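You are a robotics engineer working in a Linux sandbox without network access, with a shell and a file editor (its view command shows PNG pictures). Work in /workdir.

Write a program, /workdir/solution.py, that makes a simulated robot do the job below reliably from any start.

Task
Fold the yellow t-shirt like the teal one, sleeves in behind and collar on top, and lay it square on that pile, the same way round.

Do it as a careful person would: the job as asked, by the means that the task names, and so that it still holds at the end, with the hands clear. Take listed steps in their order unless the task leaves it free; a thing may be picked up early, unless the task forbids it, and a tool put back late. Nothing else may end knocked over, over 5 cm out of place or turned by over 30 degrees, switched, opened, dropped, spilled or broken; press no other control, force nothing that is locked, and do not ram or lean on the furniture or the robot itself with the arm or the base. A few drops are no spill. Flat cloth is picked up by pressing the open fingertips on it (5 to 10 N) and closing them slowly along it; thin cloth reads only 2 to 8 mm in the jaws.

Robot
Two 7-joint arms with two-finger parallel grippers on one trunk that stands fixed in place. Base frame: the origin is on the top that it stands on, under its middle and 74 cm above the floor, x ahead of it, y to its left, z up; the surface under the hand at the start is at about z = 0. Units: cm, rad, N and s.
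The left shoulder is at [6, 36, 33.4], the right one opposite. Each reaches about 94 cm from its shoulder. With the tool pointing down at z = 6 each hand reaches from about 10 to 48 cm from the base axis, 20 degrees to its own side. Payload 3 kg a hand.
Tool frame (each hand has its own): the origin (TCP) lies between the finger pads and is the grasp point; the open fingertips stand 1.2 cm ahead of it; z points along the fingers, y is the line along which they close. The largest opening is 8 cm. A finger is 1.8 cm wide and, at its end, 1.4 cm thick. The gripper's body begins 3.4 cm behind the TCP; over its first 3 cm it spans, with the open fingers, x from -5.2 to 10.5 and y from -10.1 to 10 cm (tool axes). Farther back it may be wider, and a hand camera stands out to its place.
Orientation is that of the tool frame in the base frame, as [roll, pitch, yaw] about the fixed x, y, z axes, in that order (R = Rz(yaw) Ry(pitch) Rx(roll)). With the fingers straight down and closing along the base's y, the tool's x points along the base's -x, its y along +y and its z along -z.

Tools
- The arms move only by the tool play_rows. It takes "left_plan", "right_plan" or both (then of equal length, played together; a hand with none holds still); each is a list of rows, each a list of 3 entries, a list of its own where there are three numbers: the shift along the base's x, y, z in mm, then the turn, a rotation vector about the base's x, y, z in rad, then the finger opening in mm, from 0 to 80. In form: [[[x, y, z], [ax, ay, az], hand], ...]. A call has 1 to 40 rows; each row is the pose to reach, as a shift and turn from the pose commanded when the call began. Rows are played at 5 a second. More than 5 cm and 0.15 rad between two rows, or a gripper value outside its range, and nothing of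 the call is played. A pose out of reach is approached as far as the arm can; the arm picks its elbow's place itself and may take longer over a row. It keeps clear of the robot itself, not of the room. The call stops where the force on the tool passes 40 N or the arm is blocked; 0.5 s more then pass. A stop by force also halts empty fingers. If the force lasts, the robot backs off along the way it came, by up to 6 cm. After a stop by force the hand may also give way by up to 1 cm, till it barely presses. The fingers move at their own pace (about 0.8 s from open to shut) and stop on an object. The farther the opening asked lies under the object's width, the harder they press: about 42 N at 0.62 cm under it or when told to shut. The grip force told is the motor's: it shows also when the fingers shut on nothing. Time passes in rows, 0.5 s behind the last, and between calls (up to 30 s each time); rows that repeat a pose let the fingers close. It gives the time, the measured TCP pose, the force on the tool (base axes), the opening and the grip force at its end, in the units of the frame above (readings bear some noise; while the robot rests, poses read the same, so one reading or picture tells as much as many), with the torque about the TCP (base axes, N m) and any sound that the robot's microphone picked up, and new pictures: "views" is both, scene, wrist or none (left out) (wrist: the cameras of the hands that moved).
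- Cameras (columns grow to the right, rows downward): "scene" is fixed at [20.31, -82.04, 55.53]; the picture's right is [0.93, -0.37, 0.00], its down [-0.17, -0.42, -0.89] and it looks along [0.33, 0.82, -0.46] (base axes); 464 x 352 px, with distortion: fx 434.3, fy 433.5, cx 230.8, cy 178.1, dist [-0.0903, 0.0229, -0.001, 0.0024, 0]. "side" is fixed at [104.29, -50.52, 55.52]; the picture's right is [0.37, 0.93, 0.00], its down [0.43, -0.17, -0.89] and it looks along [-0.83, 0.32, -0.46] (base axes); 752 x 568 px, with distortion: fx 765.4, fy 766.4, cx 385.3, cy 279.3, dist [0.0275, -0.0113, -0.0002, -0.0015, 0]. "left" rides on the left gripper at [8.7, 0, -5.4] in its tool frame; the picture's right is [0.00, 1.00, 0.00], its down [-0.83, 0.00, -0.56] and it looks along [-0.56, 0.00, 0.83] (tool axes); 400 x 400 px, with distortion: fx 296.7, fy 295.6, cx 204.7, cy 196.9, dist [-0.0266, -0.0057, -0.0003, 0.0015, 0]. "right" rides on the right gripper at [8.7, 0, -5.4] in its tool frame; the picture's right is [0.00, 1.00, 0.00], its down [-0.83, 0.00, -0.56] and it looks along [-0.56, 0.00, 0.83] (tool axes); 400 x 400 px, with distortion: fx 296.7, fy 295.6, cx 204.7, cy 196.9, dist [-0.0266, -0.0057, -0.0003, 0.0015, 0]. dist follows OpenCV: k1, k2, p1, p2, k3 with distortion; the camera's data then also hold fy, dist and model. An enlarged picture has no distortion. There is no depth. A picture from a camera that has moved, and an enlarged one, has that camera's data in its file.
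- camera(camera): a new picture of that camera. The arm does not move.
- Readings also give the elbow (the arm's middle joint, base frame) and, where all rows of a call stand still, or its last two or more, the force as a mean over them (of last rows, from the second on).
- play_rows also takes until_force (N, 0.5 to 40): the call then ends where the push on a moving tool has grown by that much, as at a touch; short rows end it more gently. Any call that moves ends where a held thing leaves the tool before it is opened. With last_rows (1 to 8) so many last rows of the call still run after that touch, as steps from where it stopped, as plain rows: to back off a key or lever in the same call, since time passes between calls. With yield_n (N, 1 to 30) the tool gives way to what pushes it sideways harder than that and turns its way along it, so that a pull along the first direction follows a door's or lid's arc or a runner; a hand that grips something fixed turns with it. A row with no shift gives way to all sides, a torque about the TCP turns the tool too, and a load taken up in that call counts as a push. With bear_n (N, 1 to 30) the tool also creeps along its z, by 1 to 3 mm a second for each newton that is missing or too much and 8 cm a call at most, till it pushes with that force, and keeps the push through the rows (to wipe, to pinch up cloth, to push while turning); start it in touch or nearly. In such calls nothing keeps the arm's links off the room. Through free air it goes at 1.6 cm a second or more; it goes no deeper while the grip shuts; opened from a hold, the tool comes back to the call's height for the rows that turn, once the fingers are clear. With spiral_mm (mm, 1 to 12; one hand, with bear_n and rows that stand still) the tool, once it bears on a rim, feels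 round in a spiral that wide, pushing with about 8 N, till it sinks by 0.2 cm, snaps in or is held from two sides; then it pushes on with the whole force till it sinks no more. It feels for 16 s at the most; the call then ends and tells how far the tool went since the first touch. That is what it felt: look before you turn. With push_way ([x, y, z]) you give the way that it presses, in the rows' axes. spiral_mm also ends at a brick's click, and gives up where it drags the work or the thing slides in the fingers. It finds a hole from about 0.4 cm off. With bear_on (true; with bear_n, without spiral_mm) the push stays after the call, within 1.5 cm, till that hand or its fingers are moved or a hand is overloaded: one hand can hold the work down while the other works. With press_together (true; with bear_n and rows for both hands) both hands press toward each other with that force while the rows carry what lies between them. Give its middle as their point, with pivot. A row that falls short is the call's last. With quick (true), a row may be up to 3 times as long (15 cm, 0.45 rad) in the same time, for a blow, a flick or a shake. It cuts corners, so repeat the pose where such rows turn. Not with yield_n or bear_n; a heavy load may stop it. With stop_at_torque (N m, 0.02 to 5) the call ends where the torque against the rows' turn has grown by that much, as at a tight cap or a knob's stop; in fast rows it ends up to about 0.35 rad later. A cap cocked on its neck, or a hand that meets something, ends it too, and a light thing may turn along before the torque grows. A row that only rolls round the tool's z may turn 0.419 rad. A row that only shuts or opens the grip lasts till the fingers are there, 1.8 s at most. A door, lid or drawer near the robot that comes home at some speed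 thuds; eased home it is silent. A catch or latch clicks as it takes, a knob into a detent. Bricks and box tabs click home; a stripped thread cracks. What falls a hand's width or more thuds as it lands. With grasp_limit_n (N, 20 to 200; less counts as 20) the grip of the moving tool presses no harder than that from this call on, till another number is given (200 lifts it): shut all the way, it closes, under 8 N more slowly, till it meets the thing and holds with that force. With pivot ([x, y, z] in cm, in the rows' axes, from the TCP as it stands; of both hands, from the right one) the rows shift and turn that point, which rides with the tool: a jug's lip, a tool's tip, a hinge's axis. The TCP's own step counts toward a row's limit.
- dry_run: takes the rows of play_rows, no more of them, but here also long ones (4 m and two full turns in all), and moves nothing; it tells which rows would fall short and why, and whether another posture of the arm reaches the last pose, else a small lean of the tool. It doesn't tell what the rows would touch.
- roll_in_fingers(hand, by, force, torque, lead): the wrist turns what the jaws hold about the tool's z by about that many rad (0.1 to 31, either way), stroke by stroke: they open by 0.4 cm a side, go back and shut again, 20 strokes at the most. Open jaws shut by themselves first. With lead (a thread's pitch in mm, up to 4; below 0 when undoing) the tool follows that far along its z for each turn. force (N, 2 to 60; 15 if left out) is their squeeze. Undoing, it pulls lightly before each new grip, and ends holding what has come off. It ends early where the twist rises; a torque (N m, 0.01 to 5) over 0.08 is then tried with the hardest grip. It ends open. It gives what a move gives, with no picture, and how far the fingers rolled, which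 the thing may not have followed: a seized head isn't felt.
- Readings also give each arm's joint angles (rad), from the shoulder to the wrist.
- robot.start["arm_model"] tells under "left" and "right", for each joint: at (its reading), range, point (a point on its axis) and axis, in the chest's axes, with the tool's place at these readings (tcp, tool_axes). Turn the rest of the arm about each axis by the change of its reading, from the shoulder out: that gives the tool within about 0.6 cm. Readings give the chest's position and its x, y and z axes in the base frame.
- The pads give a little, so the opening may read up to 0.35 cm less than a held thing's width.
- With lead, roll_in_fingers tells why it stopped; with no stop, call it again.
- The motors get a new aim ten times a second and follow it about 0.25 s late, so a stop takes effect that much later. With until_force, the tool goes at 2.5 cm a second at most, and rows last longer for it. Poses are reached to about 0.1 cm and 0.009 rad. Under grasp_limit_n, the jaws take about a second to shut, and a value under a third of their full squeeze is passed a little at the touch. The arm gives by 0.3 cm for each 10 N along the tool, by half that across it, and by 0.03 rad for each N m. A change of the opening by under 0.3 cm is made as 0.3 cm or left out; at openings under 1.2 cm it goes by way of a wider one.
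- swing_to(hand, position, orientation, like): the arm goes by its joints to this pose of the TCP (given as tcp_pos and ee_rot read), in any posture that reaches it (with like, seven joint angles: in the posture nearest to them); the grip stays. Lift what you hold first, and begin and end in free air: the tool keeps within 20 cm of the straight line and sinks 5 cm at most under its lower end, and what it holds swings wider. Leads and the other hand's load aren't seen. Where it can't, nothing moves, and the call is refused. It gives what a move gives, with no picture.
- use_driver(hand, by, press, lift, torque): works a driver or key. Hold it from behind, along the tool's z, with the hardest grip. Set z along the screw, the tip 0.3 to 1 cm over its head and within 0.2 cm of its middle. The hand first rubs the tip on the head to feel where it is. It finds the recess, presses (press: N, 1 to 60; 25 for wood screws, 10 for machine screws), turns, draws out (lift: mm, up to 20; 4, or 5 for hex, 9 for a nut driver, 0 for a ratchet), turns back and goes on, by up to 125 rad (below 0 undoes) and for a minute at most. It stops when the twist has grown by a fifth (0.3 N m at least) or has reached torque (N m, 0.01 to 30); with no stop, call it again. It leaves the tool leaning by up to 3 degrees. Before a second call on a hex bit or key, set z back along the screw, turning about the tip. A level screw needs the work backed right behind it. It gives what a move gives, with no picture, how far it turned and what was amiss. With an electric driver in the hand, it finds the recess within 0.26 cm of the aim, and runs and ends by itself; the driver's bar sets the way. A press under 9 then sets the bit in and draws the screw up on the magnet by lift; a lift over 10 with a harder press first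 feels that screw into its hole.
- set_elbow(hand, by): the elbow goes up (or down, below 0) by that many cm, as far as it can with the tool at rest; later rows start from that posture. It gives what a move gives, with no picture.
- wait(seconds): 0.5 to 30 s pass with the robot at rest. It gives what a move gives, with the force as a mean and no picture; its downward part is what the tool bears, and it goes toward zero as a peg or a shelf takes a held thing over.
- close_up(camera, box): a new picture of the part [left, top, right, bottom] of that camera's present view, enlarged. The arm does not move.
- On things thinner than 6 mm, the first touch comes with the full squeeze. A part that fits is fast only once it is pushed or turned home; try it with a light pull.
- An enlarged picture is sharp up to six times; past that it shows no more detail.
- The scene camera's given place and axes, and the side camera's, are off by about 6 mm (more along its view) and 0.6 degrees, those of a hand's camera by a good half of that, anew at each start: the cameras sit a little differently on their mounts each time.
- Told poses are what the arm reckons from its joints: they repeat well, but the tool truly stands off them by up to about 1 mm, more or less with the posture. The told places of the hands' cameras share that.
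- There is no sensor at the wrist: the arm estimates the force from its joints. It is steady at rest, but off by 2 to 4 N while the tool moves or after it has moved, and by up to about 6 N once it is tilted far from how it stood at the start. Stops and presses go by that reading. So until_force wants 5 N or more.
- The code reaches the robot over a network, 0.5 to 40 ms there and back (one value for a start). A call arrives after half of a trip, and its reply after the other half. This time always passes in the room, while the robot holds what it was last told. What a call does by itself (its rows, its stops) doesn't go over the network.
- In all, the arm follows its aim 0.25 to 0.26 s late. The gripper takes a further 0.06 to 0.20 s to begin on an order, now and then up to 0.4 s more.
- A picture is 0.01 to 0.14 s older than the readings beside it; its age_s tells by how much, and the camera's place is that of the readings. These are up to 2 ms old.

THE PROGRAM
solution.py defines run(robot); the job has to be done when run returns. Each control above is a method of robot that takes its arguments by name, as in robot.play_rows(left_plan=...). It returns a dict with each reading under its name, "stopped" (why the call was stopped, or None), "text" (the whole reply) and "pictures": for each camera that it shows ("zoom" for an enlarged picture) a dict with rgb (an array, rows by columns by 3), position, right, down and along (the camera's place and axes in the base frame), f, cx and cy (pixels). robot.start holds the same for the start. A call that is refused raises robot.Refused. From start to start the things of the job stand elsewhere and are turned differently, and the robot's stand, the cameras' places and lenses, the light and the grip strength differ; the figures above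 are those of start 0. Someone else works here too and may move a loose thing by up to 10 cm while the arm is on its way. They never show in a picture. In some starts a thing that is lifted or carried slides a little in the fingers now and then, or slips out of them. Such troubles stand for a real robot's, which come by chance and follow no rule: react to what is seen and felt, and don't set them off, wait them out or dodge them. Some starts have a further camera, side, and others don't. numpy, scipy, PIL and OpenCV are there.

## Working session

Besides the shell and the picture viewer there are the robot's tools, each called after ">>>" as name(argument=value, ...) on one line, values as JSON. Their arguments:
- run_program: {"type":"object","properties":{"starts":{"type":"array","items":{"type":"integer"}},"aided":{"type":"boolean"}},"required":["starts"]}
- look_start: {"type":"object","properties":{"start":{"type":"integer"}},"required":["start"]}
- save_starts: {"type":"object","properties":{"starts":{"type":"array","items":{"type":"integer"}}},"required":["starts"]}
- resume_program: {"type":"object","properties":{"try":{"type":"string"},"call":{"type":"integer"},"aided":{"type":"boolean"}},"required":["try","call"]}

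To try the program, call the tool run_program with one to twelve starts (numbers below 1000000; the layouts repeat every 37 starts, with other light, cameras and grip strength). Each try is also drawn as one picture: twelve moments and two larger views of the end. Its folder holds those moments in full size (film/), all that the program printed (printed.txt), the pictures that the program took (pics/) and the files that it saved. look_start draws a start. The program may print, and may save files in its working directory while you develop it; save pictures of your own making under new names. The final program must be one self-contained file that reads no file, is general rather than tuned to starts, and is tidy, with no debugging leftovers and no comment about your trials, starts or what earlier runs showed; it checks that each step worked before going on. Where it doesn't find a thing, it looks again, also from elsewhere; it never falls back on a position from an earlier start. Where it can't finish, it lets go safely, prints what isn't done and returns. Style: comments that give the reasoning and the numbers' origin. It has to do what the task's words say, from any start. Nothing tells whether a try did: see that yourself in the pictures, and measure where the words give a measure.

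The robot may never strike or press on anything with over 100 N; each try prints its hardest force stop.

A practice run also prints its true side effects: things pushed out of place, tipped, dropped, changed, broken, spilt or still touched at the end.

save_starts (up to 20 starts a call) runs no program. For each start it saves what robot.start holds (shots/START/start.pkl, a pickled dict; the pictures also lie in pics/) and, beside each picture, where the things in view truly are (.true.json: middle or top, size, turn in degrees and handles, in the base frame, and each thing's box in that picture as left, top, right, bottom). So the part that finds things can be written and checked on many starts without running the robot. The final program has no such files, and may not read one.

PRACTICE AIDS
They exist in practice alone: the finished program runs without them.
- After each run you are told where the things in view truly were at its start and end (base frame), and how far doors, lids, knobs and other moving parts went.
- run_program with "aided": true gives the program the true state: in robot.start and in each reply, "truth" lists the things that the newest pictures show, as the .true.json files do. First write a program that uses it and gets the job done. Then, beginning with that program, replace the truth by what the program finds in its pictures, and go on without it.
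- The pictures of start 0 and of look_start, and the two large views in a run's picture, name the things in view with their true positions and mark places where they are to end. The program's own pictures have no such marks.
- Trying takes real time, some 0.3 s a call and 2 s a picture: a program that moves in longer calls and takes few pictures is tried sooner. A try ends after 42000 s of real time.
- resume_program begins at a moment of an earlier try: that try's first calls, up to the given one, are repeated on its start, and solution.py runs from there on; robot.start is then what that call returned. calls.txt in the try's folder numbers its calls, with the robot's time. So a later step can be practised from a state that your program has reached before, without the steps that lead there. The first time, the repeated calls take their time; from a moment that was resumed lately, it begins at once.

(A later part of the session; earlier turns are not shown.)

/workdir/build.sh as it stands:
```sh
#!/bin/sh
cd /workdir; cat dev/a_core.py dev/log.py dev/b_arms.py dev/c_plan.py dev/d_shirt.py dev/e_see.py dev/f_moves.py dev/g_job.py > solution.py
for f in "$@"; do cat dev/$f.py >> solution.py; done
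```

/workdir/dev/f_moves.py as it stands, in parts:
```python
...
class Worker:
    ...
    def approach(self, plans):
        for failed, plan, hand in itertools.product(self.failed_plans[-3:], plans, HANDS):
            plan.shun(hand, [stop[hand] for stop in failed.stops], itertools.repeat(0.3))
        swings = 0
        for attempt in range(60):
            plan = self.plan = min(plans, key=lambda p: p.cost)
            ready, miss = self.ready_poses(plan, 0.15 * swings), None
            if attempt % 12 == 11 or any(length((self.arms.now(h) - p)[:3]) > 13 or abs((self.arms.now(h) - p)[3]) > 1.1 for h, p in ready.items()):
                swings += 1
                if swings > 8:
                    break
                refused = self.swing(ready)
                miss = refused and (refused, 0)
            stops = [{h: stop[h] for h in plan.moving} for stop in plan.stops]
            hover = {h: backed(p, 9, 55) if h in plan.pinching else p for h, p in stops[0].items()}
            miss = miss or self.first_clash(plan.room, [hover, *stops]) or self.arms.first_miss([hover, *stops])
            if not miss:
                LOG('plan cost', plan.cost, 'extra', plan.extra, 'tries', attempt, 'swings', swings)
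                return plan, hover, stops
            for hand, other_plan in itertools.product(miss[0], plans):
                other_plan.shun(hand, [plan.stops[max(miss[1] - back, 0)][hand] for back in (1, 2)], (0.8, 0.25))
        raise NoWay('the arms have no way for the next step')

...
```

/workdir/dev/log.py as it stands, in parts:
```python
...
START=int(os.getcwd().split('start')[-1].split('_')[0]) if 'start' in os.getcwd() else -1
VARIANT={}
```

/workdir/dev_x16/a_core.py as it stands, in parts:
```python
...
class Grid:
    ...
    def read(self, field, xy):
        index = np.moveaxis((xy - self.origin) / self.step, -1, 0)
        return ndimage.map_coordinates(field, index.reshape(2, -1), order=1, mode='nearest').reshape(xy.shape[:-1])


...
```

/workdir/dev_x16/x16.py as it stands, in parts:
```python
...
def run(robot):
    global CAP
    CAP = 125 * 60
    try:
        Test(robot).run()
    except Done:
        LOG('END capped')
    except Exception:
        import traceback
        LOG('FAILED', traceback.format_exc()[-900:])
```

```bash
cd /workdir; cat tmp/mock.py | head -90; ./build.sh x16 air; cp solution.py tmp/sol_air.py; (OMP_NUM_THREADS=1 python tmp/mock.py 0 1 2 5 > tmp/m1.txt 2>&1 &) ; OMP_NUM_THREADS=1 python tmp/mock.py 4 13 34 9 > tmp/m2.txt 2>&1; sleep 30; cat tmp/m1.txt tmp/m2.txt
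```

```text
import sys,os,pickle,time,numpy as np,cv2
from scipy.spatial.transform import Rotation as R
sys.path.insert(0,'/workdir')
L=pickle.load(open('/workdir/tmp/layouts.pkl','rb')); L[25].update(ways=L[26]['ways'],edges=L[26]['edges'])
class Refused(Exception): pass
class Mock:
    Refused=Refused; mock=True
    def __init__(s,n,sol):
        s.sol=sol; d=pickle.load(open(f'/workdir/shots/{n%37}/start.pkl','rb')); s.l=L[n%37]; s.t=0
        s.e=s.l['edges'].copy()
        if n%37==21: s.e[2]=5
        elif s.l['pile'][1]<0: s.e[1]=120-s.e[3]
        else: s.e[2]=120-s.e[0]
        s.p={h:np.array(d[h+'_tcp_pos']) for h in('left','right')}; s.r={h:R.from_euler('xyz',d[h+'_ee_rot']) for h in s.p}; s.w={h:8.0 for h in s.p}
        s.poly=np.array(s.l['heap']['corners'])[:,:2]; s.start=d
    def pic(s,h):
        M=s.r[h].as_matrix(); c=dict(position=s.p[h]+M@[8.7,0,-5.4],right=M@[0,1,0],down=M@[-.829,0,-.56],along=M@[-.56,0,.829],f=296.7,cx=200,cy=200)
        v,u=np.indices((400,400)); d=c['along']+((u-c['cx'])/c['f'])[...,None]*c['right']+((v-c['cy'])/c['f'])[...,None]*c['down']
        P=(c['position']+d*(-c['position'][2]/np.minimum(d[...,2:],-1e-3)))[...,:2]
        im=np.zeros((400,400,3),np.uint8); im[:]=(120,100,80); im[(P@s.l['ways'].T<s.e).all(-1)]=(90,120,95)
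        def fill(poly,z,col):
            Q=(c['position']+d*((z-c['position'][2])/np.minimum(d[...,2:],-1e-3)))[...,:2]
            m=np.zeros((1600,1600),np.uint8); cv2.fillPoly(m,[np.int32(np.round((np.array(poly)+80)*10))],1)
            q=((Q+80)*10).astype(np.float32); im[cv2.remap(m,q[...,0],q[...,1],cv2.INTER_NEAREST)>0]=col
        fill(s.sol.Frame(s.l['pile'],s.l['collar'])(s.sol.PILE_OUTLINE),4,(40,120,125)); fill(s.poly,0.3,(190,160,50))
        return dict(c,rgb=im)
    def reply(s,cams=()):
        o=dict(time_s=s.t,stopped=None,text='',pictures={h:s.pic(h) for h in cams})
        for h in s.p: o.update({h+'_tcp_pos':s.p[h].round(2).tolist(),h+'_ee_rot':s.r[h].as_euler('xyz').tolist(),h+'_width':s.w[h],h+'_force':[0,0,0],h+'_elbow':[0,0,0]})
        return o
    def dry_run(s,**k):
        assert all(len(v)<=40 for v in k.values()); return dict(text='every row is in reach')
    def camera(s,camera): return s.reply([camera])
    def wait(s,seconds): s.t+=seconds; return s.reply()
    def swing_to(s,hand,position,orientation,like): s.p[hand]=np.array(position); s.r[hand]=R.from_euler('xyz',orientation); s.t+=2; return s.reply()
    def play_rows(s,views=None,**k):
        hs=[h for h in s.p if h+'_plan' in k]
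        for h in hs:
            rows=k[h+'_plan']; assert 1<=len(rows)<=40
            last=(np.zeros(3),R.identity())
            for a,b,g in rows:
                a=np.array(a)/10; b=R.from_rotvec(b); assert 0<=g<=80
                assert np.linalg.norm(a-last[0])<=5 and (b*last[1].inv()).magnitude()<=0.15,('row',a-last[0],(b*last[1].inv()).magnitude())
                last=(a,b)
            s.p[h]=s.p[h]+a; s.r[h]=b*s.r[h]; s.w[h]=max(g/10,0.4)
            if 'bear_n' in k: s.p[h][2]-=0.3
        s.t+=len(rows)*0.2+0.5+(2.5 if 'bear_n' in k else 0)
        return s.reply(hs if views in('wrist','both') else ())
def go(n):
    d=f'/workdir/tmp/mock/x_start{n}'; os.makedirs(d,exist_ok=True); os.chdir(d)
    if os.path.exists('log.txt'): os.remove('log.txt')
    sys.modules.pop('solution',None); import solution
    m=Mock(n,solution); t=time.time(); solution.run(m); print(n,'sim',round(m.t),'cpu',round(time.time()-t,1))
if __name__=='__main__':
    for n in sys.argv[1:]: go(int(n))
0 sim 184 cpu 42.0
1 sim 208 cpu 60.1
2 sim 205 cpu 75.7
5 sim 198 cpu 84.6
4 sim 189 cpu 40.0
13 sim 203 cpu 79.9
34 sim 203 cpu 76.6
9 sim 185 cpu 44.2
```

```bash
cd /workdir; for n in 0 1 2 4 5 9 13 34; do echo "== $n"; grep -E '^(waiting|SIDE|END|plan cost|SETBACK|NoWay|FAILED|PUSH )' tmp/mock/x_start$n/log.txt | cut -c1-110 | sed 's/plan cost/pc/; s/tries.*//' | tr '\n' ';'; echo; done
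```

```text
== 0
waiting [0.0, 0.0] 3.24;NoWay lay_on_side no place to take the cloth to;NoWay lay_by_hem no place to take the cloth to;NoWay lay_by_shoulders no place to take the cloth to;pc 0.05 extra 0.05 ;pc 0.16 extra 0.1 ;NoWay lay_on_side no place to take the cloth to;pc 0.82 extra 0.58 ;END LAY hem [38.27, -19.0] 150 drag 11;pc 2.06 extra 1.77 ;SIDE berth [42.0, -6.0] 140 1 drag 4 last True;pc 0.06 extra 0.0 ;pc 0.18 extra 0.0 ;pc 1.92 extra 0.82 ;PUSH right [0.0, 15.0] lean 0.53 yaw -3.14 at [-0.66, -12.69];pc 0.28 extra 0.07 ;pc 0.53 extra 0.22 ;PUSH right [0.05, -15.04] lean 0.45 yaw 0.0 at [-0.0, 12.69];END done;
== 1
waiting [0.0, 0.0] 14.17;waiting [-36.0, -0.0] 7.38;pc 0.0 extra 0.0 ;PUSH left [-36.0, -0.0] lean 0.0 yaw 1.57 at [10.15, 0.0];NoWay lay_on_side no place to take the cloth to;NoWay lay_by_hem no place to take the cloth to;NoWay lay_by_shoulders no place to take the cloth to;pc 0.18 extra 0.04 ;pc 0.21 extra 0.16 ;NoWay lay_on_side no place to take the cloth to;NoWay lay_by_hem no place to take the cloth to;pc 1.6 extra 1.28 ;END LAY shoulders [42.71, 25.53] 130 drag 11;pc 5.53 extra 5.42 ;SIDE berth [38.0, 22.0] 70 -1 drag 14 last True;pc 0.07 extra 0.0 ;pc 1.38 extra 0.0 ;pc 0.05 extra 0.0 ;PUSH left [14.97, 0.06] lean 0.0 yaw 1.57 at [-10.15, -0.0];pc 1.56 extra 0.06 ;pc 0.57 extra 0.22 ;PUSH left [20.97, -0.0] lean 0.45 yaw 1.57 at [-10.69, 0.0];END done;
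== 2
waiting [0.0, 0.0] 24.27;waiting [-30.0, 0.0] 12.47;waiting [12.0, 0.0] 13.71;pc 0.0 extra 0.0 ;PUSH left [-30.0, 0.0] lean 0.0 yaw 1.57 at [10.15, -0.0];NoWay lay_on_side no place to take the cloth to;NoWay lay_by_hem no place to take the cloth to;NoWay lay_by_shoulders no place to take the cloth to;pc 0.98 extra 0.47 ;pc 0.99 extra 0.82 ;NoWay lay_on_side no place to take the cloth to;NoWay lay_by_hem no place to take the cloth to;pc 4.84 extra 4.62 ;END LAY shoulders [37.53, 10.71] 320 drag 3;pc 8.18 extra 7.75 ;SIDE berth [44.0, 22.0] 320 -1 drag 4 last True;pc 0.66 extra 0.0 ;pc 1.24 extra 0.0 ;pc 0.36 extra 0.0 ;PUSH left [14.97, 0.07] lean 0.0 yaw 1.57 at [-10.15, -0.0];pc 0.47 extra 0.09 ;pc 0.84 extra 0.22 ;PUSH left [15.0, 0.02] lean 0.45 yaw 1.57 at [-10.69, -0.0];END done;
== 4
waiting [0.0, 0.0] 4.21;NoWay lay_on_side no place to take the cloth to;NoWay lay_by_hem no place to take the cloth to;NoWay lay_by_shoulders no place to take the cloth to;pc 0.14 extra 0.06 ;pc 0.17 extra 0.11 ;NoWay lay_on_side no place to take the cloth to;NoWay lay_by_hem no place to take the cloth to;pc 1.51 extra 1.44 ;END LAY shoulders [41.73, -17.0] 330 drag 7;pc 2.32 extra 2.11 ;SIDE berth [40.0, -6.0] 140 1 drag 4 last True;pc 0.16 extra 0.0 ;pc 0.17 extra 0.0 ;pc 2.98 extra 0.82 ;PUSH right [-0.0, 18.0] lean 0.53 yaw -3.14 at [-0.66, -12.69];pc 0.36 extra 0.07 ;pc 0.53 extra 0.22 ;PUSH right [-0.03, -18.03] lean 0.45 yaw 0.0 at [0.0, 12.69];END done;
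== 5
waiting [0.0, 0.0] 11.48;waiting [-48.0, -0.0] 12.12;waiting [12.0, 0.0] 9.5;pc 0.0 extra 0.0 ;PUSH left [12.0, 0.0] lean 0.0 yaw 1.57 at [-10.15, -0.0];NoWay lay_on_side no place to take the cloth to;NoWay lay_by_hem no place to take the cloth to;NoWay lay_by_shoulders no place to take the cloth to;pc 0.05 extra 0.04 ;pc 0.15 extra 0.11 ;NoWay lay_on_side no place to take the cloth to;NoWay lay_by_hem no place to take the cloth to;pc 1.42 extra 0.93 ;END LAY shoulders [26.47, 12.71] 220 drag 7;pc 6.97 extra 6.51 ;SIDE berth [40.0, 8.0] 40 1 drag 4 last True;pc 0.27 extra 0.0 ;pc 0.19 extra 0.0 ;pc 0.0 extra 0.0 ;PUSH left [-6.02, 0.02] lean 0.0 yaw -1.57 at [10.15, 0.0];pc 0.33 extra 0.12 ;pc 0.54 extra 0.22 ;PUSH left [-6.05, 0.0] lean 0.45 yaw -1.57 at [10.69, 0.0];END done;
== 9
waiting [0.0, 0.0] 3.85;NoWay lay_on_side no place to take the cloth to;NoWay lay_by_hem no place to take the cloth to;NoWay lay_by_shoulders no place to take the cloth to;pc 0.05 extra 0.05 ;pc 0.17 extra 0.11 ;NoWay lay_on_side no place to take the cloth to;pc 1.04 extra 0.75 ;END LAY hem [35.88, -10.68] 340 drag 7;pc 2.06 extra 1.86 ;SIDE berth [40.0, -6.0] 140 1 drag 4 last True;pc 0.17 extra 0.0 ;pc 0.17 extra 0.0 ;pc 0.43 extra 0.12 ;PUSH right [0.0, 12.0] lean 0.25 yaw 0.0 at [-0.0, -12.45];pc 0.29 extra 0.09 ;pc 0.53 extra 0.22 ;PUSH right [-0.01, -12.01] lean 0.45 yaw 0.0 at [0.0, 12.69];END done;
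== 13
waiting [0.0, 0.0] 19.36;waiting [-30.0, -0.0] 9.71;waiting [15.0, 0.0] 9.17;pc 0.0 extra 0.0 ;PUSH right [15.0, 0.0] lean 0.0 yaw -1.57 at [-10.15, -0.0];NoWay lay_on_side no place to take the cloth to;NoWay lay_by_hem no place to take the cloth to;NoWay lay_by_shoulders no place to take the cloth to;pc 0.53 extra 0.44 ;pc 1.08 extra 0.55 ;NoWay lay_on_side no place to take the cloth to;NoWay lay_by_hem no place to take the cloth to;pc 1.84 extra 1.36 ;END LAY shoulders [26.71, 9.53] 130 drag 11;pc 5.51 extra 4.97 ;SIDE berth [26.0, 6.0] 130 -1 drag 9 last True;pc 0.24 extra 0.0 ;pc 0.46 extra 0.0 ;pc 0.0 extra 0.0 ;PUSH left [-9.02, 0.01] lean 0.0 yaw 1.57 at [10.15, -0.0];pc 5.45 extra 0.11 ;pc 0.53 extra 0.22 ;PUSH left [-5.99, -0.01] lean 0.45 yaw -1.57 at [10.69, 0.0];END done;
== 34
waiting [0.0, 0.0] 31.77;waiting [-33.0, -0.0] 13.15;waiting [15.0, 0.0] 15.28;pc 0.0 extra 0.0 ;PUSH left [-33.0, -0.0] lean 0.0 yaw 1.57 at [10.15, -0.0];NoWay lay_on_side no place to take the cloth to;NoWay lay_by_hem no place to take the cloth to;NoWay lay_by_shoulders no place to take the cloth to;pc 0.22 extra 0.1 ;pc 0.34 extra 0.21 ;NoWay lay_on_side no place to take the cloth to;NoWay lay_by_hem no place to take the cloth to;pc 2.31 extra 2.0 ;END LAY shoulders [37.0, 23.73] 60 drag 7;pc 7.12 extra 6.92 ;SIDE berth [48.0, 16.0] 50 1 drag 4 last True;pc 0.24 extra 0.0 ;pc 0.94 extra 0.0 ;pc 0.07 extra 0.0 ;PUSH left [18.0, -0.01] lean 0.0 yaw 1.57 at [-10.15, 0.0];pc 0.39 extra 0.07 ;pc 0.55 extra 0.22 ;PUSH left [14.97, -0.05] lean 0.45 yaw 1.57 at [-10.69, 0.0];END done;
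```

```bash
cd /workdir; grep -v -E '^     \||TEAL|PICS|TRUTH|   dry|still|flat\?|no place to take' tmp/mock/x_start13/log.txt | sed -E 's/ e[0-9]+ q\[[^]]*\]//g; s/real=[0-9]+ //; s/ F\[0,0,0\]//g' | sed -n '/SIDE berth/,$p' | cut -c1-190 | grep -v swing | head -70; grep -E '^(docks|sites side)' tmp/mock/x_start13/log.txt
```

```text
SIDE berth [26.0, 6.0] 130 -1 drag 9 last True
m46 t=101.4 rows=15 l:[40.6, 41.4, 40.0, -0.9, -0.0, 0.0] F[0, 0, 0] w0.4 r:[65.2, 11.5, 40.0, 2.3, 0.2, 0.2] F[0, 0, 0] w0.4  
m47 t=105.1 rows=16 l:[6.9, 12.7, 2.7, -0.9, -0.0, 0.3] F[0, 0, 0] w0.4 r:[31.7, -16.6, 2.7, 2.3, 0.0, 0.0] F[0, 0, 0] w0.4  
m48 t=105.8 rows=1 l:[6.9, 12.7, 2.7, -0.9, -0.0, 0.3] F[0, 0, 0] w3.2 r:[31.7, -16.6, 2.7, 2.3, 0.0, 0.0] F[0, 0, 0] w3.2  
m49 t=106.9 rows=3 l:[7.0, 9.2, 14.2, -0.9, -0.0, 0.3] F[0, 0, 0] w8.0 r:[31.7, -16.6, 14.7, 2.3, 0.0, 0.0] F[0, 0, 0] w8.0  
   pile 0.11 ([0.0, -0.0], np.float64(-0.1))
area 1108 print 0.0
half-laid flaw 0.08 worst 0.31 near [-0.0, -0.0, -0.0, 0.0, 0.0, 0.1, 0.1, 0.1, 0.1, 0.1, 0.1, 0.2] bottom [0.2, 0.3, 0.2, 0.3, 0.2, 0.3, 0.2] far [-0.1, -0.1, -0.1, -0.2, -0.2, -0.2, -0.2]
m54 t=115.8 rows=2 l:[37.8, 28.8, 10.5, -1.1, 0.0, 0.0] F[0, 0, 0] w5.5 r:[50.8, 0.1, 10.5, 2.0, 0.0, 0.0] F[0, 0, 0] w5.5  
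m55 t=117.1 rows=4 l:[37.8, 28.8, 1.6, -1.1, -0.0, -0.0] F[0, 0, 0] w3.0 r:[50.8, 0.1, 1.6, 2.0, 0.0, 0.0] F[0, 0, 0] w3.0  
m56 t=120.9 rows=4 l:[37.8, 28.8, 1.3, -1.1, -0.0, -0.0] F[0, 0, 0] w0.4 r:[50.8, 0.1, 1.3, 2.0, 0.0, 0.0] F[0, 0, 0] w0.4 {'bear_n': 8, 'push_way': [0, 0, -1]} 
m57 t=124.4 rows=15 l:[16.0, 10.2, 3.5, -0.7, -0.1, 0.3] F[0, 0, 0] w0.4 r:[40.4, -8.6, 3.0, 2.5, 0.0, 0.0] F[0, 0, 0] w0.4  
m58 t=125.1 rows=1 l:[16.0, 10.2, 3.5, -0.7, -0.1, 0.3] F[0, 0, 0] w3.2 r:[40.4, -8.6, 3.0, 2.5, 0.0, 0.0] F[0, 0, 0] w3.2  
m59 t=126.2 rows=3 l:[17.3, 6.9, 15.0, -0.7, -0.1, 0.3] F[0, 0, 0] w8.0 r:[40.4, -8.6, 15.0, 2.5, 0.0, 0.0] F[0, 0, 0] w8.0  
   pile 0.32 ([-0.0, 0.0], np.float64(-0.0))
area 700 print 0.0
strip collar 0.08 [0.02, -0.28] -0.0 edges [[8.0, 8.0, 8.0, 8.0, 8.1, 8.2, 8.4, 8.4, 8.5, 8.5, 8.6, 8.7], [7.9, 8.0, 8.1, 8.2, 8.3, 8.3, 8.3, 8.4, 8.5, 8.4, 8.7, 8.6]] bottom [-42.68, -42.89
m64 t=135.3 rows=3 l:[46.2, -3.5, 10.3, -2.4, -0.2, -0.1] F[0, 0, 0] w5.5 r:[33.7, -14.2, 10.5, 0.7, 0.0, 0.0] F[0, 0, 0] w5.5  
m65 t=136.6 rows=4 l:[44.7, -4.8, 1.9, -2.4, -0.2, -0.1] F[0, 0, 0] w4.0 r:[33.7, -14.2, 1.8, 0.7, 0.0, 0.0] F[0, 0, 0] w4.0  
m66 t=140.4 rows=4 l:[44.7, -4.7, 1.6, -2.4, -0.2, -0.1] F[0, 0, 0] w0.4 r:[33.7, -14.2, 1.5, 0.7, 0.0, 0.0] F[0, 0, 0] w0.4 {'bear_n': 8, 'push_way': [0, 0, -1]} 
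m67 t=144.5 rows=18 l:[24.2, 20.5, 4.2, -2.5, -0.4, 0.0] F[0, 0, 0] w0.4 r:[12.1, 10.8, 4.2, 0.7, 0.0, 0.3] F[0, 0, 0] w0.4  
m68 t=145.2 rows=1 l:[24.2, 20.5, 4.2, -2.5, -0.4, 0.0] F[0, 0, 0] w2.0 r:[12.1, 10.8, 4.2, 0.7, 0.0, 0.3] F[0, 0, 0] w2.0  
m69 t=146.3 rows=3 l:[22.0, 22.8, 4.2, -2.5, -0.4, 0.3] F[0, 0, 0] w3.2 r:[9.8, 13.2, 4.2, 0.7, 0.0, 0.5] F[0, 0, 0] w3.2  
m70 t=147.4 rows=3 l:[26.8, 18.8, 14.4, -2.5, -0.4, 0.3] F[0, 0, 0] w8.0 r:[9.3, 7.0, 14.4, 0.7, 0.0, 0.5] F[0, 0, 0] w8.0  
   pile 0.65 ([-0.1, 0.4], np.float64(-0.9))
area 318 print 0.0
packet size [16.71, 20.18] sides [7.8, 8.1, 8.2, 8.2, 8.3, 8.2] [-7.9, -7.9, -8.2, -8.3, -8.4, -8.5] ends [8.9, 10.0, 9.8, 9.6, 9.8, 10.0, 8.6] [-9.0, -9.8, -10.0, -10.1, -9.9, -9.7, -9.0]
PUSH left [-9.02, 0.01] lean 0.0 yaw 1.57 at [10.15, -0.0]
m75 t=157.7 rows=9 l:[62.2, 30.0, 2.3, -2.3, -0.0, -0.0] F[0, 0, 0] w8.0  
m76 t=159.4 rows=6 l:[56.3, 23.2, 2.3, -2.3, -0.0, -0.0] F[0, 0, 0] w8.0  
m77 t=160.7 rows=4 l:[57.2, 24.2, 14.3, -2.3, -0.0, -0.0] F[0, 0, 0] w8.0  
   pile 0.07 ([-0.0, -0.0], np.float64(-0.1))
   pile 0.4 ([-0.0, 0.1], np.float64(0.1))
area 317 print 0.0
packet size [16.67, 20.18] sides [7.8, 8.0, 8.2, 8.2, 8.3, 8.3] [-7.9, -8.1, -8.2, -8.3, -8.3, -8.3] ends [8.8, 10.1, 9.9, 9.5, 9.8, 10.0, 8.6] [-9.0, -9.7, -10.0, -10.1, -10.1, -9.7, -8.9]
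   clash ('left', 'right') stop 4
   clash ('left', 'right') stop 4
   clash ('left', 'right') stop 3
   clash ('left', 'right') stop 4
   clash ('left', 'right') stop 4
   clash ('left', 'right') stop 4
   clash ('left', 'right') stop 4
   clash ('left', 'right') stop 4
   clash ('left', 'right') stop 3
   clash ('left', 'right') stop 3
m83 t=173.0 rows=9 l:[17.0, 1.2, 10.0, 0.7, 0.2, 0.2] F[0, 0, 0] w5.5 r:[31.3, 12.4, 10.4, 3.3, -0.1, -0.0] F[0, 0, 0] w5.5  
m84 t=174.3 rows=4 l:[19.2, 3.0, 2.3, 0.7, 0.2, 0.2] F[0, 0, 0] w3.8 r:[30.2, 12.2, 2.2, 3.3, -0.1, -0.0] F[0, 0, 0] w3.8  
m85 t=178.1 rows=4 l:[19.2, 3.0, 2.0, 0.7, 0.2, 0.2] F[0, 0, 0] w0.4 r:[30.2, 12.2, 1.9, 3.3, -0.1, -0.0] F[0, 0, 0] w0.4 {'bear_n': 8, 'push_way': [0, 0, -1]} 
TRANSFER {}
m86 t=183.6 rows=25 l:[34.3, 31.0, 27.6, -1.7, -0.2, -0.2] F[0, 0, 0] w0.4 r:[32.0, 18.0, 27.6, 0.9, 0.0, 0.1] F[0, 0, 0] w0.4  
m87 t=185.1 rows=5 l:[39.8, 34.0, 27.6, -2.3, -0.2, -0.2] F[0, 0, 0] w0.4 r:[30.1, 22.5, 27.6, 0.4, 0.1, 0.3] F[0, 0, 0] w0.4  
m88 t=188.6 rows=15 l:[60.5, 16.0, 6.9, -2.3, -0.2, -0.2] F[0, 0, 0] w0.4 r:[50.6, 4.8, 6.9, 0.4, 0.2, 0.1] F[0, 0, 0] w0.4  
m89 t=189.3 rows=1 l:[60.5, 16.0, 6.9, -2.3, -0.2, -0.2] F[0, 0, 0] w3.2 r:[50.6, 4.8, 6.9, 0.4, 0.2, 0.1] F[0, 0, 0] w3.2  
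m90 t=190.4 rows=3 l:[62.5, 18.2, 18.5, -2.3, -0.2, -0.2] F[0, 0, 0] w8.0 r:[47.8, 3.8, 18.5, 0.4, 0.2, 0.1] F[0, 0, 0] w8.0  
area 358 print 36.06
no scene 'scene'
no side 'side'
packet size [17.69, 21.45] sides [8.4, 8.5, 8.7, 8.7, 8.8, 8.8] [-8.4, -8.6, -8.5, -8.8, -8.8, -8.9] ends [9.7, 10.8, 10.4, 10.2, 10.5, 10.7, 9.5] [-10.0, -10.2, -10.6, -10.7, -10.6, -10.2, 
LANDED own [[-8.8, -10.94], [8.81, 10.4]] whole [[-9.12, -11.3], [9.18, 10.83]] off 1.05 size [17.61, 21.34] jut 0.25
packet size [17.69, 21.45] sides [8.4, 8.5, 8.7, 8.7, 8.8, 8.8] [-8.4, -8.6, -8.5, -8.8, -8.8, -8.9] ends [9.7, 10.8, 10.4, 10.2, 10.5, 10.7, 9.5] [-10.0, -10.2, -10.6, -10.7, -10.6, -10.2, 
packet size [17.69, 21.45] sides [8.4, 8.5, 8.7, 8.7, 8.8, 8.8] [-8.4, -8.6, -8.5, -8.8, -8.8, -8.9] ends [9.7, 10.8, 10.4, 10.2, 10.5, 10.7, 9.5] [-10.0, -10.2, -10.6, -10.7, -10.6, -10.2, 
packet size [17.69, 21.45] sides [8.4, 8.5, 8.7, 8.7, 8.8, 8.8] [-8.4, -8.6, -8.5, -8.8, -8.8, -8.9] ends [9.7, 10.8, 10.4, 10.2, 10.5, 10.7, 9.5] [-10.0, -10.2, -10.6, -10.7, -10.6, -10.2, 
LANDED own [[-8.8, -10.94], [8.81, 10.4]] whole [[-9.12, -11.3], [9.18, 10.83]] off 1.05 size [17.61, 21.34] jut 0.25
HOME [5.99, -0.0] -0.1 0.62
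PUSH left [-5.99, -0.01] lean 0.45 yaw -1.57 at [10.69, 0.0]
m94 t=198.7 rows=9 l:[56.7, 23.5, 1.8, 0.9, -0.3, -0.3] F[0, 0, 0] w8.0  
m95 t=200.0 rows=4 l:[52.7, 19.0, 1.8, 0.9, -0.3, -0.3] F[0, 0, 0] w8.0  
m96 t=201.3 rows=4 l:[57.0, 24.0, 12.6, 0.9, -0.3, -0.3] F[0, 0, 0] w8.0  
area 358 print 0.0
packet size [17.8, 21.55] sides [8.4, 8.6, 8.7, 8.7, 8.8, 8.9] [-8.4, -8.4, -8.7, -8.8, -8.8, -8.9] ends [9.6, 10.8, 10.3, 10.3, 10.3, 10.7, 9.4] [-10.1, -10.3, -10.6, -10.8, -10.4, -10.3, -
docks [(0.2, [0.0, 0.0]), (0.8, [-3.0, -0.0]), (0.8, [3.0, 0.0]), (1.0, [-6.0, -0.0])]
sites side left [8.5, 8.8, 9.1]
sites side right [13.0, 13.3, 13.6]
docks [(1.1, [0.0, 0.0]), (1.6, [-3.0, -0.0]), (1.6, [-9.0, -0.0]), (1.6, [-12.0, -0.0])]
sites side left [17.6, 17.9, 18.2]
sites side right [5.2, 5.7, 6.0]
docks [(0.5, [0.0, 0.0]), (1.0, [3.0, 0.0]), (1.0, [6.0, 0.0]), (1.0, [9.0, 0.0])]
sites side left [5.2, 5.2, 5.5]
sites side right [7.6, 7.6, 7.8]
```

```bash
cd /workdir; cat > tmp/t106.py <<'EOF'
import sys,re,ast,glob,numpy as np
for d in sorted(glob.glob('runs/0[12]*_start*')):
    try: L=open(d+'/log.txt').read().split('\n')
    except: continue
    last=None; pushed=False; t=0
    for l in L:
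        m=re.match(r'm\d+ t=(\S+)',l)
        if m: t=m[1]
        if l.startswith('PUSH ') or 'DRAG' in l or 'drag pile' in l: pushed=True
        m=re.search(r'(.*) TEAL (\[.*?\]) (\S+)',l)
        if m:
            p=np.array(ast.literal_eval(m[2]))[:2]
            if last is not None and not pushed and np.linalg.norm(p-last)>2.0: print(d,t,m[1],(p-last).round(1))
            last=p; pushed=False
EOF
python tmp/t106.py; grep -l 'has been moved' runs/*/log.txt; grep -h -i -E 'someone|moved by' runs/*/printed.txt runs/*/calls.txt 2>/dev/null | head; ls runs/029_start74
```

```text
runs/019_start11 242.2 LOOK landed [-5.8 -6.4]
runs/019_start9 249.0 LOOK landed [-3.6 -3.3]
runs/020_start15 36.4 DRAWN [7.4 9.5]
runs/020_start15 57.0 DRAWN [3.3 5.1]
runs/020_start2 29.2 DRAWN [-5.2  5.4]
runs/020_start3 36.4 DRAWN [8.9 7.6]
runs/020_start3 58.0 DRAWN [10.   9.3]
runs/020_start30 39.3 DRAWN [8.2 7.3]
runs/020_start30 63.8 DRAWN [9.1 8.9]
runs/020_start5 38.6 DRAWN [-6.3  5.3]
runs/020_start5 48.8 DRAWN [ 4.6 -3.7]
runs/020_start5 58.3 DRAWN [-2.6  2.2]
runs/021_start1 106.6 DRAWN [ 7.2 10.3]
runs/021_start10 83.7 DRAWN [-5.5 -8.3]
runs/021_start13 63.1 DRAWN [-2.5 -2.2]
runs/021_start13 103.4 DRAWN [ 9.7 12.4]
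runs/021_start34 77.4 DRAWN [2.6 7.5]
runs/021_start34 95.5 DRAWN [-6.5 -9.8]
runs/021_start35 51.8 DRAWN [10.9 11. ]
runs/021_start5 63.7 DRAWN [6.9 8.6]
runs/021_start8 70.1 DRAWN [0.9 4.1]
runs/021_start8 87.4 DRAWN [-4.7 -9. ]
runs/016_start21/log.txt
calls.txt
film
film.png
log.txt
pics
printed.txt
solution.py
```

```bash
cd /workdir; sed -i "s/^VARIANT={}/VARIANT=dict(far=2.0*(START in (222,229,239,250,223,235)),land=2.0*(START in (222,225,239,243,227,235)))/" dev/log.py; sed 's/CAP = 125 \* 60/CAP = 135 * 60/' dev/x16.py > dev/x17.py; ./build.sh x17 air; OMP_NUM_THREADS=1 python tmp/mock.py 222; grep -E '^(END|FAILED|TRANSFER|SETBACK)' tmp/mock/x_start222/log.txt; ./build.sh x17; cp -r dev dev_x17; python -c "import ast;ast.parse(open('solution.py').read())"; rm -f log.txt; df -h /workdir | tail -1
```

```text
222 sim 186 cpu 40.6
END LAY hem [38.27, -19.0] 150 drag 11
TRANSFER {'far': 2.0, 'land': 2.0}
END done
/dev/vda        252G  2.8G   79G   4% /
```

>>> run_program(starts=[222,225,229,234,239,242,250,243,223,227,235,256], aided=true)

```text
start 222: the program ran to its end; ended at 540 s after 259 calls; force stops 3, the hardest at 40 N; side effects: none; picture: runs/030_start222/film.png
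truly, at the start (base frame, cm): yellow t-shirt middle [46.7, -24.5, 2.8], its own corners (two of the hem, then the upper outer ends) [[40.4, -26.3, 0.2], [47.5, -32.2, 0.2], [51.5, -32.9, 0.1], [38.7, -19.8, 0.1]], the middle of its top edge [56.3, -21.0, 0.2], 21% lying open; folded teal t-shirt middle [27.4, -47.6, 3.1], turned -47.0 degrees; folded white t-shirt middle [27.2, -47.6, 1.0], turned -50.0 degrees
truly, at the end (base frame, cm): yellow t-shirt middle [36.6, -17.0, 0.5], its own corners (two of the hem, then the upper outer ends) [[62.1, -11.4, 1.1], [37.7, 8.9, 1.1], [10.8, -9.8, 0.8], [48.3, -41.3, 0.9]], the middle of its top edge [35.9, -18.0, 0.6], 75% lying open

start 225: the program ran to its end; ended at 269 s after 125 calls; force stops 0; side effects: none; picture: runs/030_start225/film.png
truly, at the start (base frame, cm): yellow t-shirt middle [49.6, -27.9, 2.8], its own corners (two of the hem, then the upper outer ends) [[44.3, -31.7, 0.2], [52.9, -34.9, 0.2], [57.0, -34.2, 0.1], [40.4, -26.2, 0.1]], the middle of its top edge [57.4, -21.3, 0.2], 21% lying open; folded teal t-shirt middle [33.9, -52.0, 3.1], turned -48.0 degrees; folded white t-shirt middle [33.8, -52.1, 1.0], turned -51.0 degrees
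truly, at the end (base frame, cm): yellow t-shirt middle [34.7, -54.0, 5.6], its own corners (two of the hem, then the upper outer ends) [[38.1, -44.7, 4.5], [42.7, -50.6, 4.7], [34.1, -47.3, 5.1], [41.4, -53.8, 5.9]], the middle of its top edge [43.4, -46.6, 4.3], 26% lying open; folded teal t-shirt middle [34.2, -52.2, 3.1], turned -44.0 degrees; folded white t-shirt middle [34.0, -52.0, 1.0], turned -47.0 degrees

start 229: the program ran to its end; ended at 281 s after 136 calls; force stops 1, the hardest at 40 N; side effects: none; picture: runs/030_start229/film.png
truly, at the start (base frame, cm): yellow t-shirt middle [46.3, -26.9, 2.8], its own corners (two of the hem, then the upper outer ends) [[40.1, -29.1, 0.2], [47.5, -34.5, 0.2], [51.5, -35.0, 0.1], [37.9, -22.7, 0.1]], the middle of its top edge [55.6, -22.8, 0.2], 20% lying open; folded teal t-shirt middle [28.9, -46.3, 3.1], turned -41.0 degrees; folded white t-shirt middle [28.6, -45.8, 1.0], turned -43.0 degrees
truly, at the end (base frame, cm): yellow t-shirt middle [31.0, -48.7, 5.5], its own corners (two of the hem, then the upper outer ends) [[32.1, -40.1, 4.5], [40.3, -45.1, 5.0], [31.0, -40.9, 5.0], [37.9, -46.7, 6.5]], the middle of its top edge [37.3, -38.5, 4.3], 28% lying open; folded teal t-shirt middle [30.8, -47.5, 3.1], turned -38.0 degrees; folded white t-shirt middle [30.4, -46.8, 1.0], turned -41.0 degrees

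start 234: the program ran to its end; ended at 272 s after 119 calls; force stops 0; side effects: none; picture: runs/030_start234/film.png
truly, at the start (base frame, cm): yellow t-shirt middle [49.7, -33.0, 2.8], its own corners (two of the hem, then the upper outer ends) [[43.6, -35.4, 0.2], [51.2, -40.6, 0.2], [55.2, -40.9, 0.1], [41.2, -29.1, 0.1]], the middle of its top edge [58.8, -28.6, 0.2], 20% lying open; folded teal t-shirt middle [28.5, -54.9, 3.1], turned -45.0 degrees; folded white t-shirt middle [28.2, -54.8, 1.0], turned -48.0 degrees
truly, at the end (base frame, cm): yellow t-shirt middle [30.1, -55.5, 5.6], its own corners (two of the hem, then the upper outer ends) [[32.4, -48.1, 4.9], [38.2, -51.3, 4.8], [27.5, -49.2, 5.8], [30.2, -51.7, 7.2]], the middle of its top edge [39.2, -47.5, 4.3], 27% lying open; folded teal t-shirt middle [30.7, -54.9, 3.1], turned -42.0 degrees; folded white t-shirt middle [30.6, -54.5, 1.0], turned -45.0 degrees

start 239: the program ran to its end; ended at 286 s after 124 calls; force stops 0; side effects: none; picture: runs/030_start239/film.png
truly, at the start (base frame, cm): yellow t-shirt middle [42.2, -18.7, 2.8], its own corners (two of the hem, then the upper outer ends) [[36.7, -22.2, 0.2], [45.1, -25.9, 0.2], [49.1, -25.4, 0.1], [33.1, -16.5, 0.1]], the middle of its top edge [50.3, -12.6, 0.2], 21% lying open; folded teal t-shirt middle [25.7, -44.5, 3.1], turned -42.0 degrees; folded white t-shirt middle [25.4, -44.3, 1.0], turned -45.0 degrees
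truly, at the end (base frame, cm): yellow t-shirt middle [24.1, -44.9, 5.4], its own corners (two of the hem, then the upper outer ends) [[24.0, -34.9, 5.3], [32.1, -40.6, 4.9], [20.6, -38.8, 5.7], [30.1, -42.3, 5.8]], the middle of its top edge [29.8, -34.7, 4.3], 28% lying open; folded teal t-shirt middle [25.1, -43.3, 3.1], turned -31.0 degrees; folded white t-shirt middle [24.4, -42.6, 1.0], turned -34.0 degrees

start 242: the program ran to its end; ended at 496 s after 230 calls; force stops 0; side effects: none; picture: runs/030_start242/film.png
truly, at the start (base frame, cm): yellow t-shirt middle [50.2, -25.8, 2.8], its own corners (two of the hem, then the upper outer ends) [[43.8, -27.1, 0.2], [50.4, -33.5, 0.2], [54.4, -34.5, 0.1], [42.5, -20.5, 0.1]], the middle of its top edge [60.0, -22.9, 0.2], 20% lying open; folded teal t-shirt middle [25.9, -45.5, 3.1], turned -45.0 degrees; folded white t-shirt middle [25.6, -45.4, 1.0], turned -48.0 degrees
truly, at the end (base frame, cm): yellow t-shirt middle [39.5, -29.3, 0.7], its own corners (two of the hem, then the upper outer ends) [[40.5, -10.7, 0.5], [20.9, -12.5, 0.2], [47.4, -20.5, 0.7], [56.7, -37.5, 0.5]], the middle of its top edge [48.7, -45.6, 0.2], 58% lying open

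start 250: the program ran to its end; ended at 250 s after 119 calls; force stops 0; side effects: none; picture: runs/030_start250/film.png
truly, at the start (base frame, cm): yellow t-shirt middle [46.0, -23.9, 2.8], its own corners (two of the hem, then the upper outer ends) [[39.7, -25.4, 0.2], [46.4, -31.6, 0.2], [50.4, -32.5, 0.1], [38.2, -18.8, 0.1]], the middle of its top edge [55.8, -20.8, 0.2], 21% lying open; folded teal t-shirt middle [29.2, -49.1, 3.1], turned -38.0 degrees; folded white t-shirt middle [28.7, -48.6, 1.0], turned -41.0 degrees
truly, at the end (base frame, cm): yellow t-shirt middle [28.1, -50.2, 5.3], its own corners (two of the hem, then the upper outer ends) [[29.9, -42.0, 4.9], [36.7, -46.1, 4.7], [26.5, -42.7, 5.2], [35.4, -49.8, 6.2]], the middle of its top edge [34.8, -40.3, 4.3], 28% lying open; folded teal t-shirt middle [29.5, -49.3, 3.1], turned -35.0 degrees; folded white t-shirt middle [29.0, -48.4, 1.0], turned -38.0 degrees

start 243: the program ran to its end; ended at 604 s after 458 calls; force stops 2, the hardest at 40 N; side effects: none; picture: runs/030_start243/film.png
truly, at the start (base frame, cm): yellow t-shirt middle [21.5, 14.1, 2.8], its own corners (two of the hem, then the upper outer ends) [[28.0, 13.6, 0.2], [23.4, 21.6, 0.2], [19.9, 23.6, 0.1], [27.4, 6.9, 0.1]], the middle of its top edge [11.3, 14.1, 0.2], 21% lying open; folded teal t-shirt middle [48.4, 26.8, 3.1], turned 94.0 degrees; folded white t-shirt middle [48.4, 26.2, 1.0], turned 92.0 degrees
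truly, at the end (base frame, cm): yellow t-shirt middle [35.7, -24.7, 0.6], its own corners (two of the hem, then the upper outer ends) [[46.3, -50.3, 0.2], [51.3, -21.8, 1.5], [20.9, -8.9, 0.4], [53.8, -18.1, 0.2]], the middle of its top edge [28.5, -10.4, 0.4], 58% lying open

start 223: the program ran to its end; ended at 625 s after 312 calls; force stops 2, the hardest at 40 N; side effects: none; picture: runs/030_start223/film.png
truly, at the start (base frame, cm): yellow t-shirt middle [27.6, 32.4, 2.8], its own corners (two of the hem, then the upper outer ends) [[31.4, 27.1, 0.2], [34.7, 35.6, 0.2], [34.1, 39.6, 0.1], [25.8, 23.3, 0.1]], the middle of its top edge [21.2, 40.4, 0.2], 21% lying open; folded teal t-shirt middle [50.1, 17.4, 3.1], turned 53.0 degrees; folded white t-shirt middle [49.6, 16.8, 1.0], turned 50.0 degrees
truly, at the end (base frame, cm): yellow t-shirt middle [52.1, 15.9, 5.5], its own corners (two of the hem, then the upper outer ends) [[38.0, 17.3, 5.7], [47.8, 24.4, 4.6], [44.9, 14.6, 6.4], [54.8, 21.7, 5.1]], the middle of its top edge [44.5, 23.0, 4.3], 25% lying open; folded teal t-shirt middle [50.8, 17.5, 3.1], turned 52.0 degrees; folded white t-shirt middle [50.3, 17.3, 1.0], turned 52.0 degrees

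start 227: the program ran to its end; ended at 484 s after 240 calls; force stops 0; side effects: child pile was pushed out of place; picture: runs/030_start227/film.png
truly, at the start (base frame, cm): yellow t-shirt middle [32.6, 47.5, 2.8], its own corners (two of the hem, then the upper outer ends) [[35.8, 41.8, 0.2], [39.9, 50.0, 0.2], [39.6, 54.1, 0.1], [30.0, 38.5, 0.1]], the middle of its top edge [26.9, 55.9, 0.2], 20% lying open; folded teal t-shirt middle [57.5, 30.2, 3.1], turned 50.0 degrees; folded white t-shirt middle [57.1, 29.8, 1.0], turned 47.0 degrees
truly, at the end (base frame, cm): yellow t-shirt middle [31.8, 18.0, 0.8], its own corners (two of the hem, then the upper outer ends) [[19.7, -5.3, 0.4], [41.0, 6.5, 1.1], [33.7, 38.3, 0.7], [48.4, 8.5, 0.3]], the middle of its top edge [38.9, 32.9, 0.7], 58% lying open

start 235: the program ran to its end; ended at 473 s after 203 calls; force stops 1, the hardest at 40 N; side effects: child pile was pushed out of place; picture: runs/030_start235/film.png
truly, at the start (base frame, cm): yellow t-shirt middle [30.2, 34.6, 2.8], its own corners (two of the hem, then the upper outer ends) [[33.5, 29.0, 0.2], [37.5, 37.3, 0.2], [37.1, 41.3, 0.1], [27.7, 25.6, 0.1]], the middle of its top edge [24.4, 42.9, 0.2], 21% lying open; folded teal t-shirt middle [45.7, 11.0, 3.1], turned 49.0 degrees; folded white t-shirt middle [45.3, 10.6, 1.0], turned 47.0 degrees
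truly, at the end (base frame, cm): yellow t-shirt middle [35.5, 20.1, 0.6], its own corners (two of the hem, then the upper outer ends) [[42.8, -6.3, 0.2], [61.3, 17.5, 0.5], [38.2, 33.3, 0.1], [18.8, 11.8, 0.1]], the middle of its top edge [20.2, 33.8, 0.8], 88% lying open

start 256: the program ran to its end; ended at 622 s after 282 calls; force stops 3, the hardest at 40 N; side effects: child pile was pushed out of place; picture: runs/030_start256/film.png
truly, at the start (base frame, cm): yellow t-shirt middle [26.8, 39.0, 2.8], its own corners (two of the hem, then the upper outer ends) [[27.7, 32.5, 0.2], [34.5, 38.7, 0.2], [35.8, 42.6, 0.1], [21.0, 31.7, 0.1]], the middle of its top edge [24.7, 49.0, 0.2], 20% lying open; folded teal t-shirt middle [44.2, 18.1, 3.1], turned 49.0 degrees; folded white t-shirt middle [43.7, 17.8, 1.0], turned 46.0 degrees
truly, at the end (base frame, cm): yellow t-shirt middle [40.2, 25.3, 0.9], its own corners (two of the hem, then the upper outer ends) [[15.2, 22.7, 0.2], [37.7, -0.3, 1.2], [62.7, 21.4, 1.0], [32.3, 42.9, 3.0]], the middle of its top edge [48.8, 29.4, 1.5], 70% lying open
```

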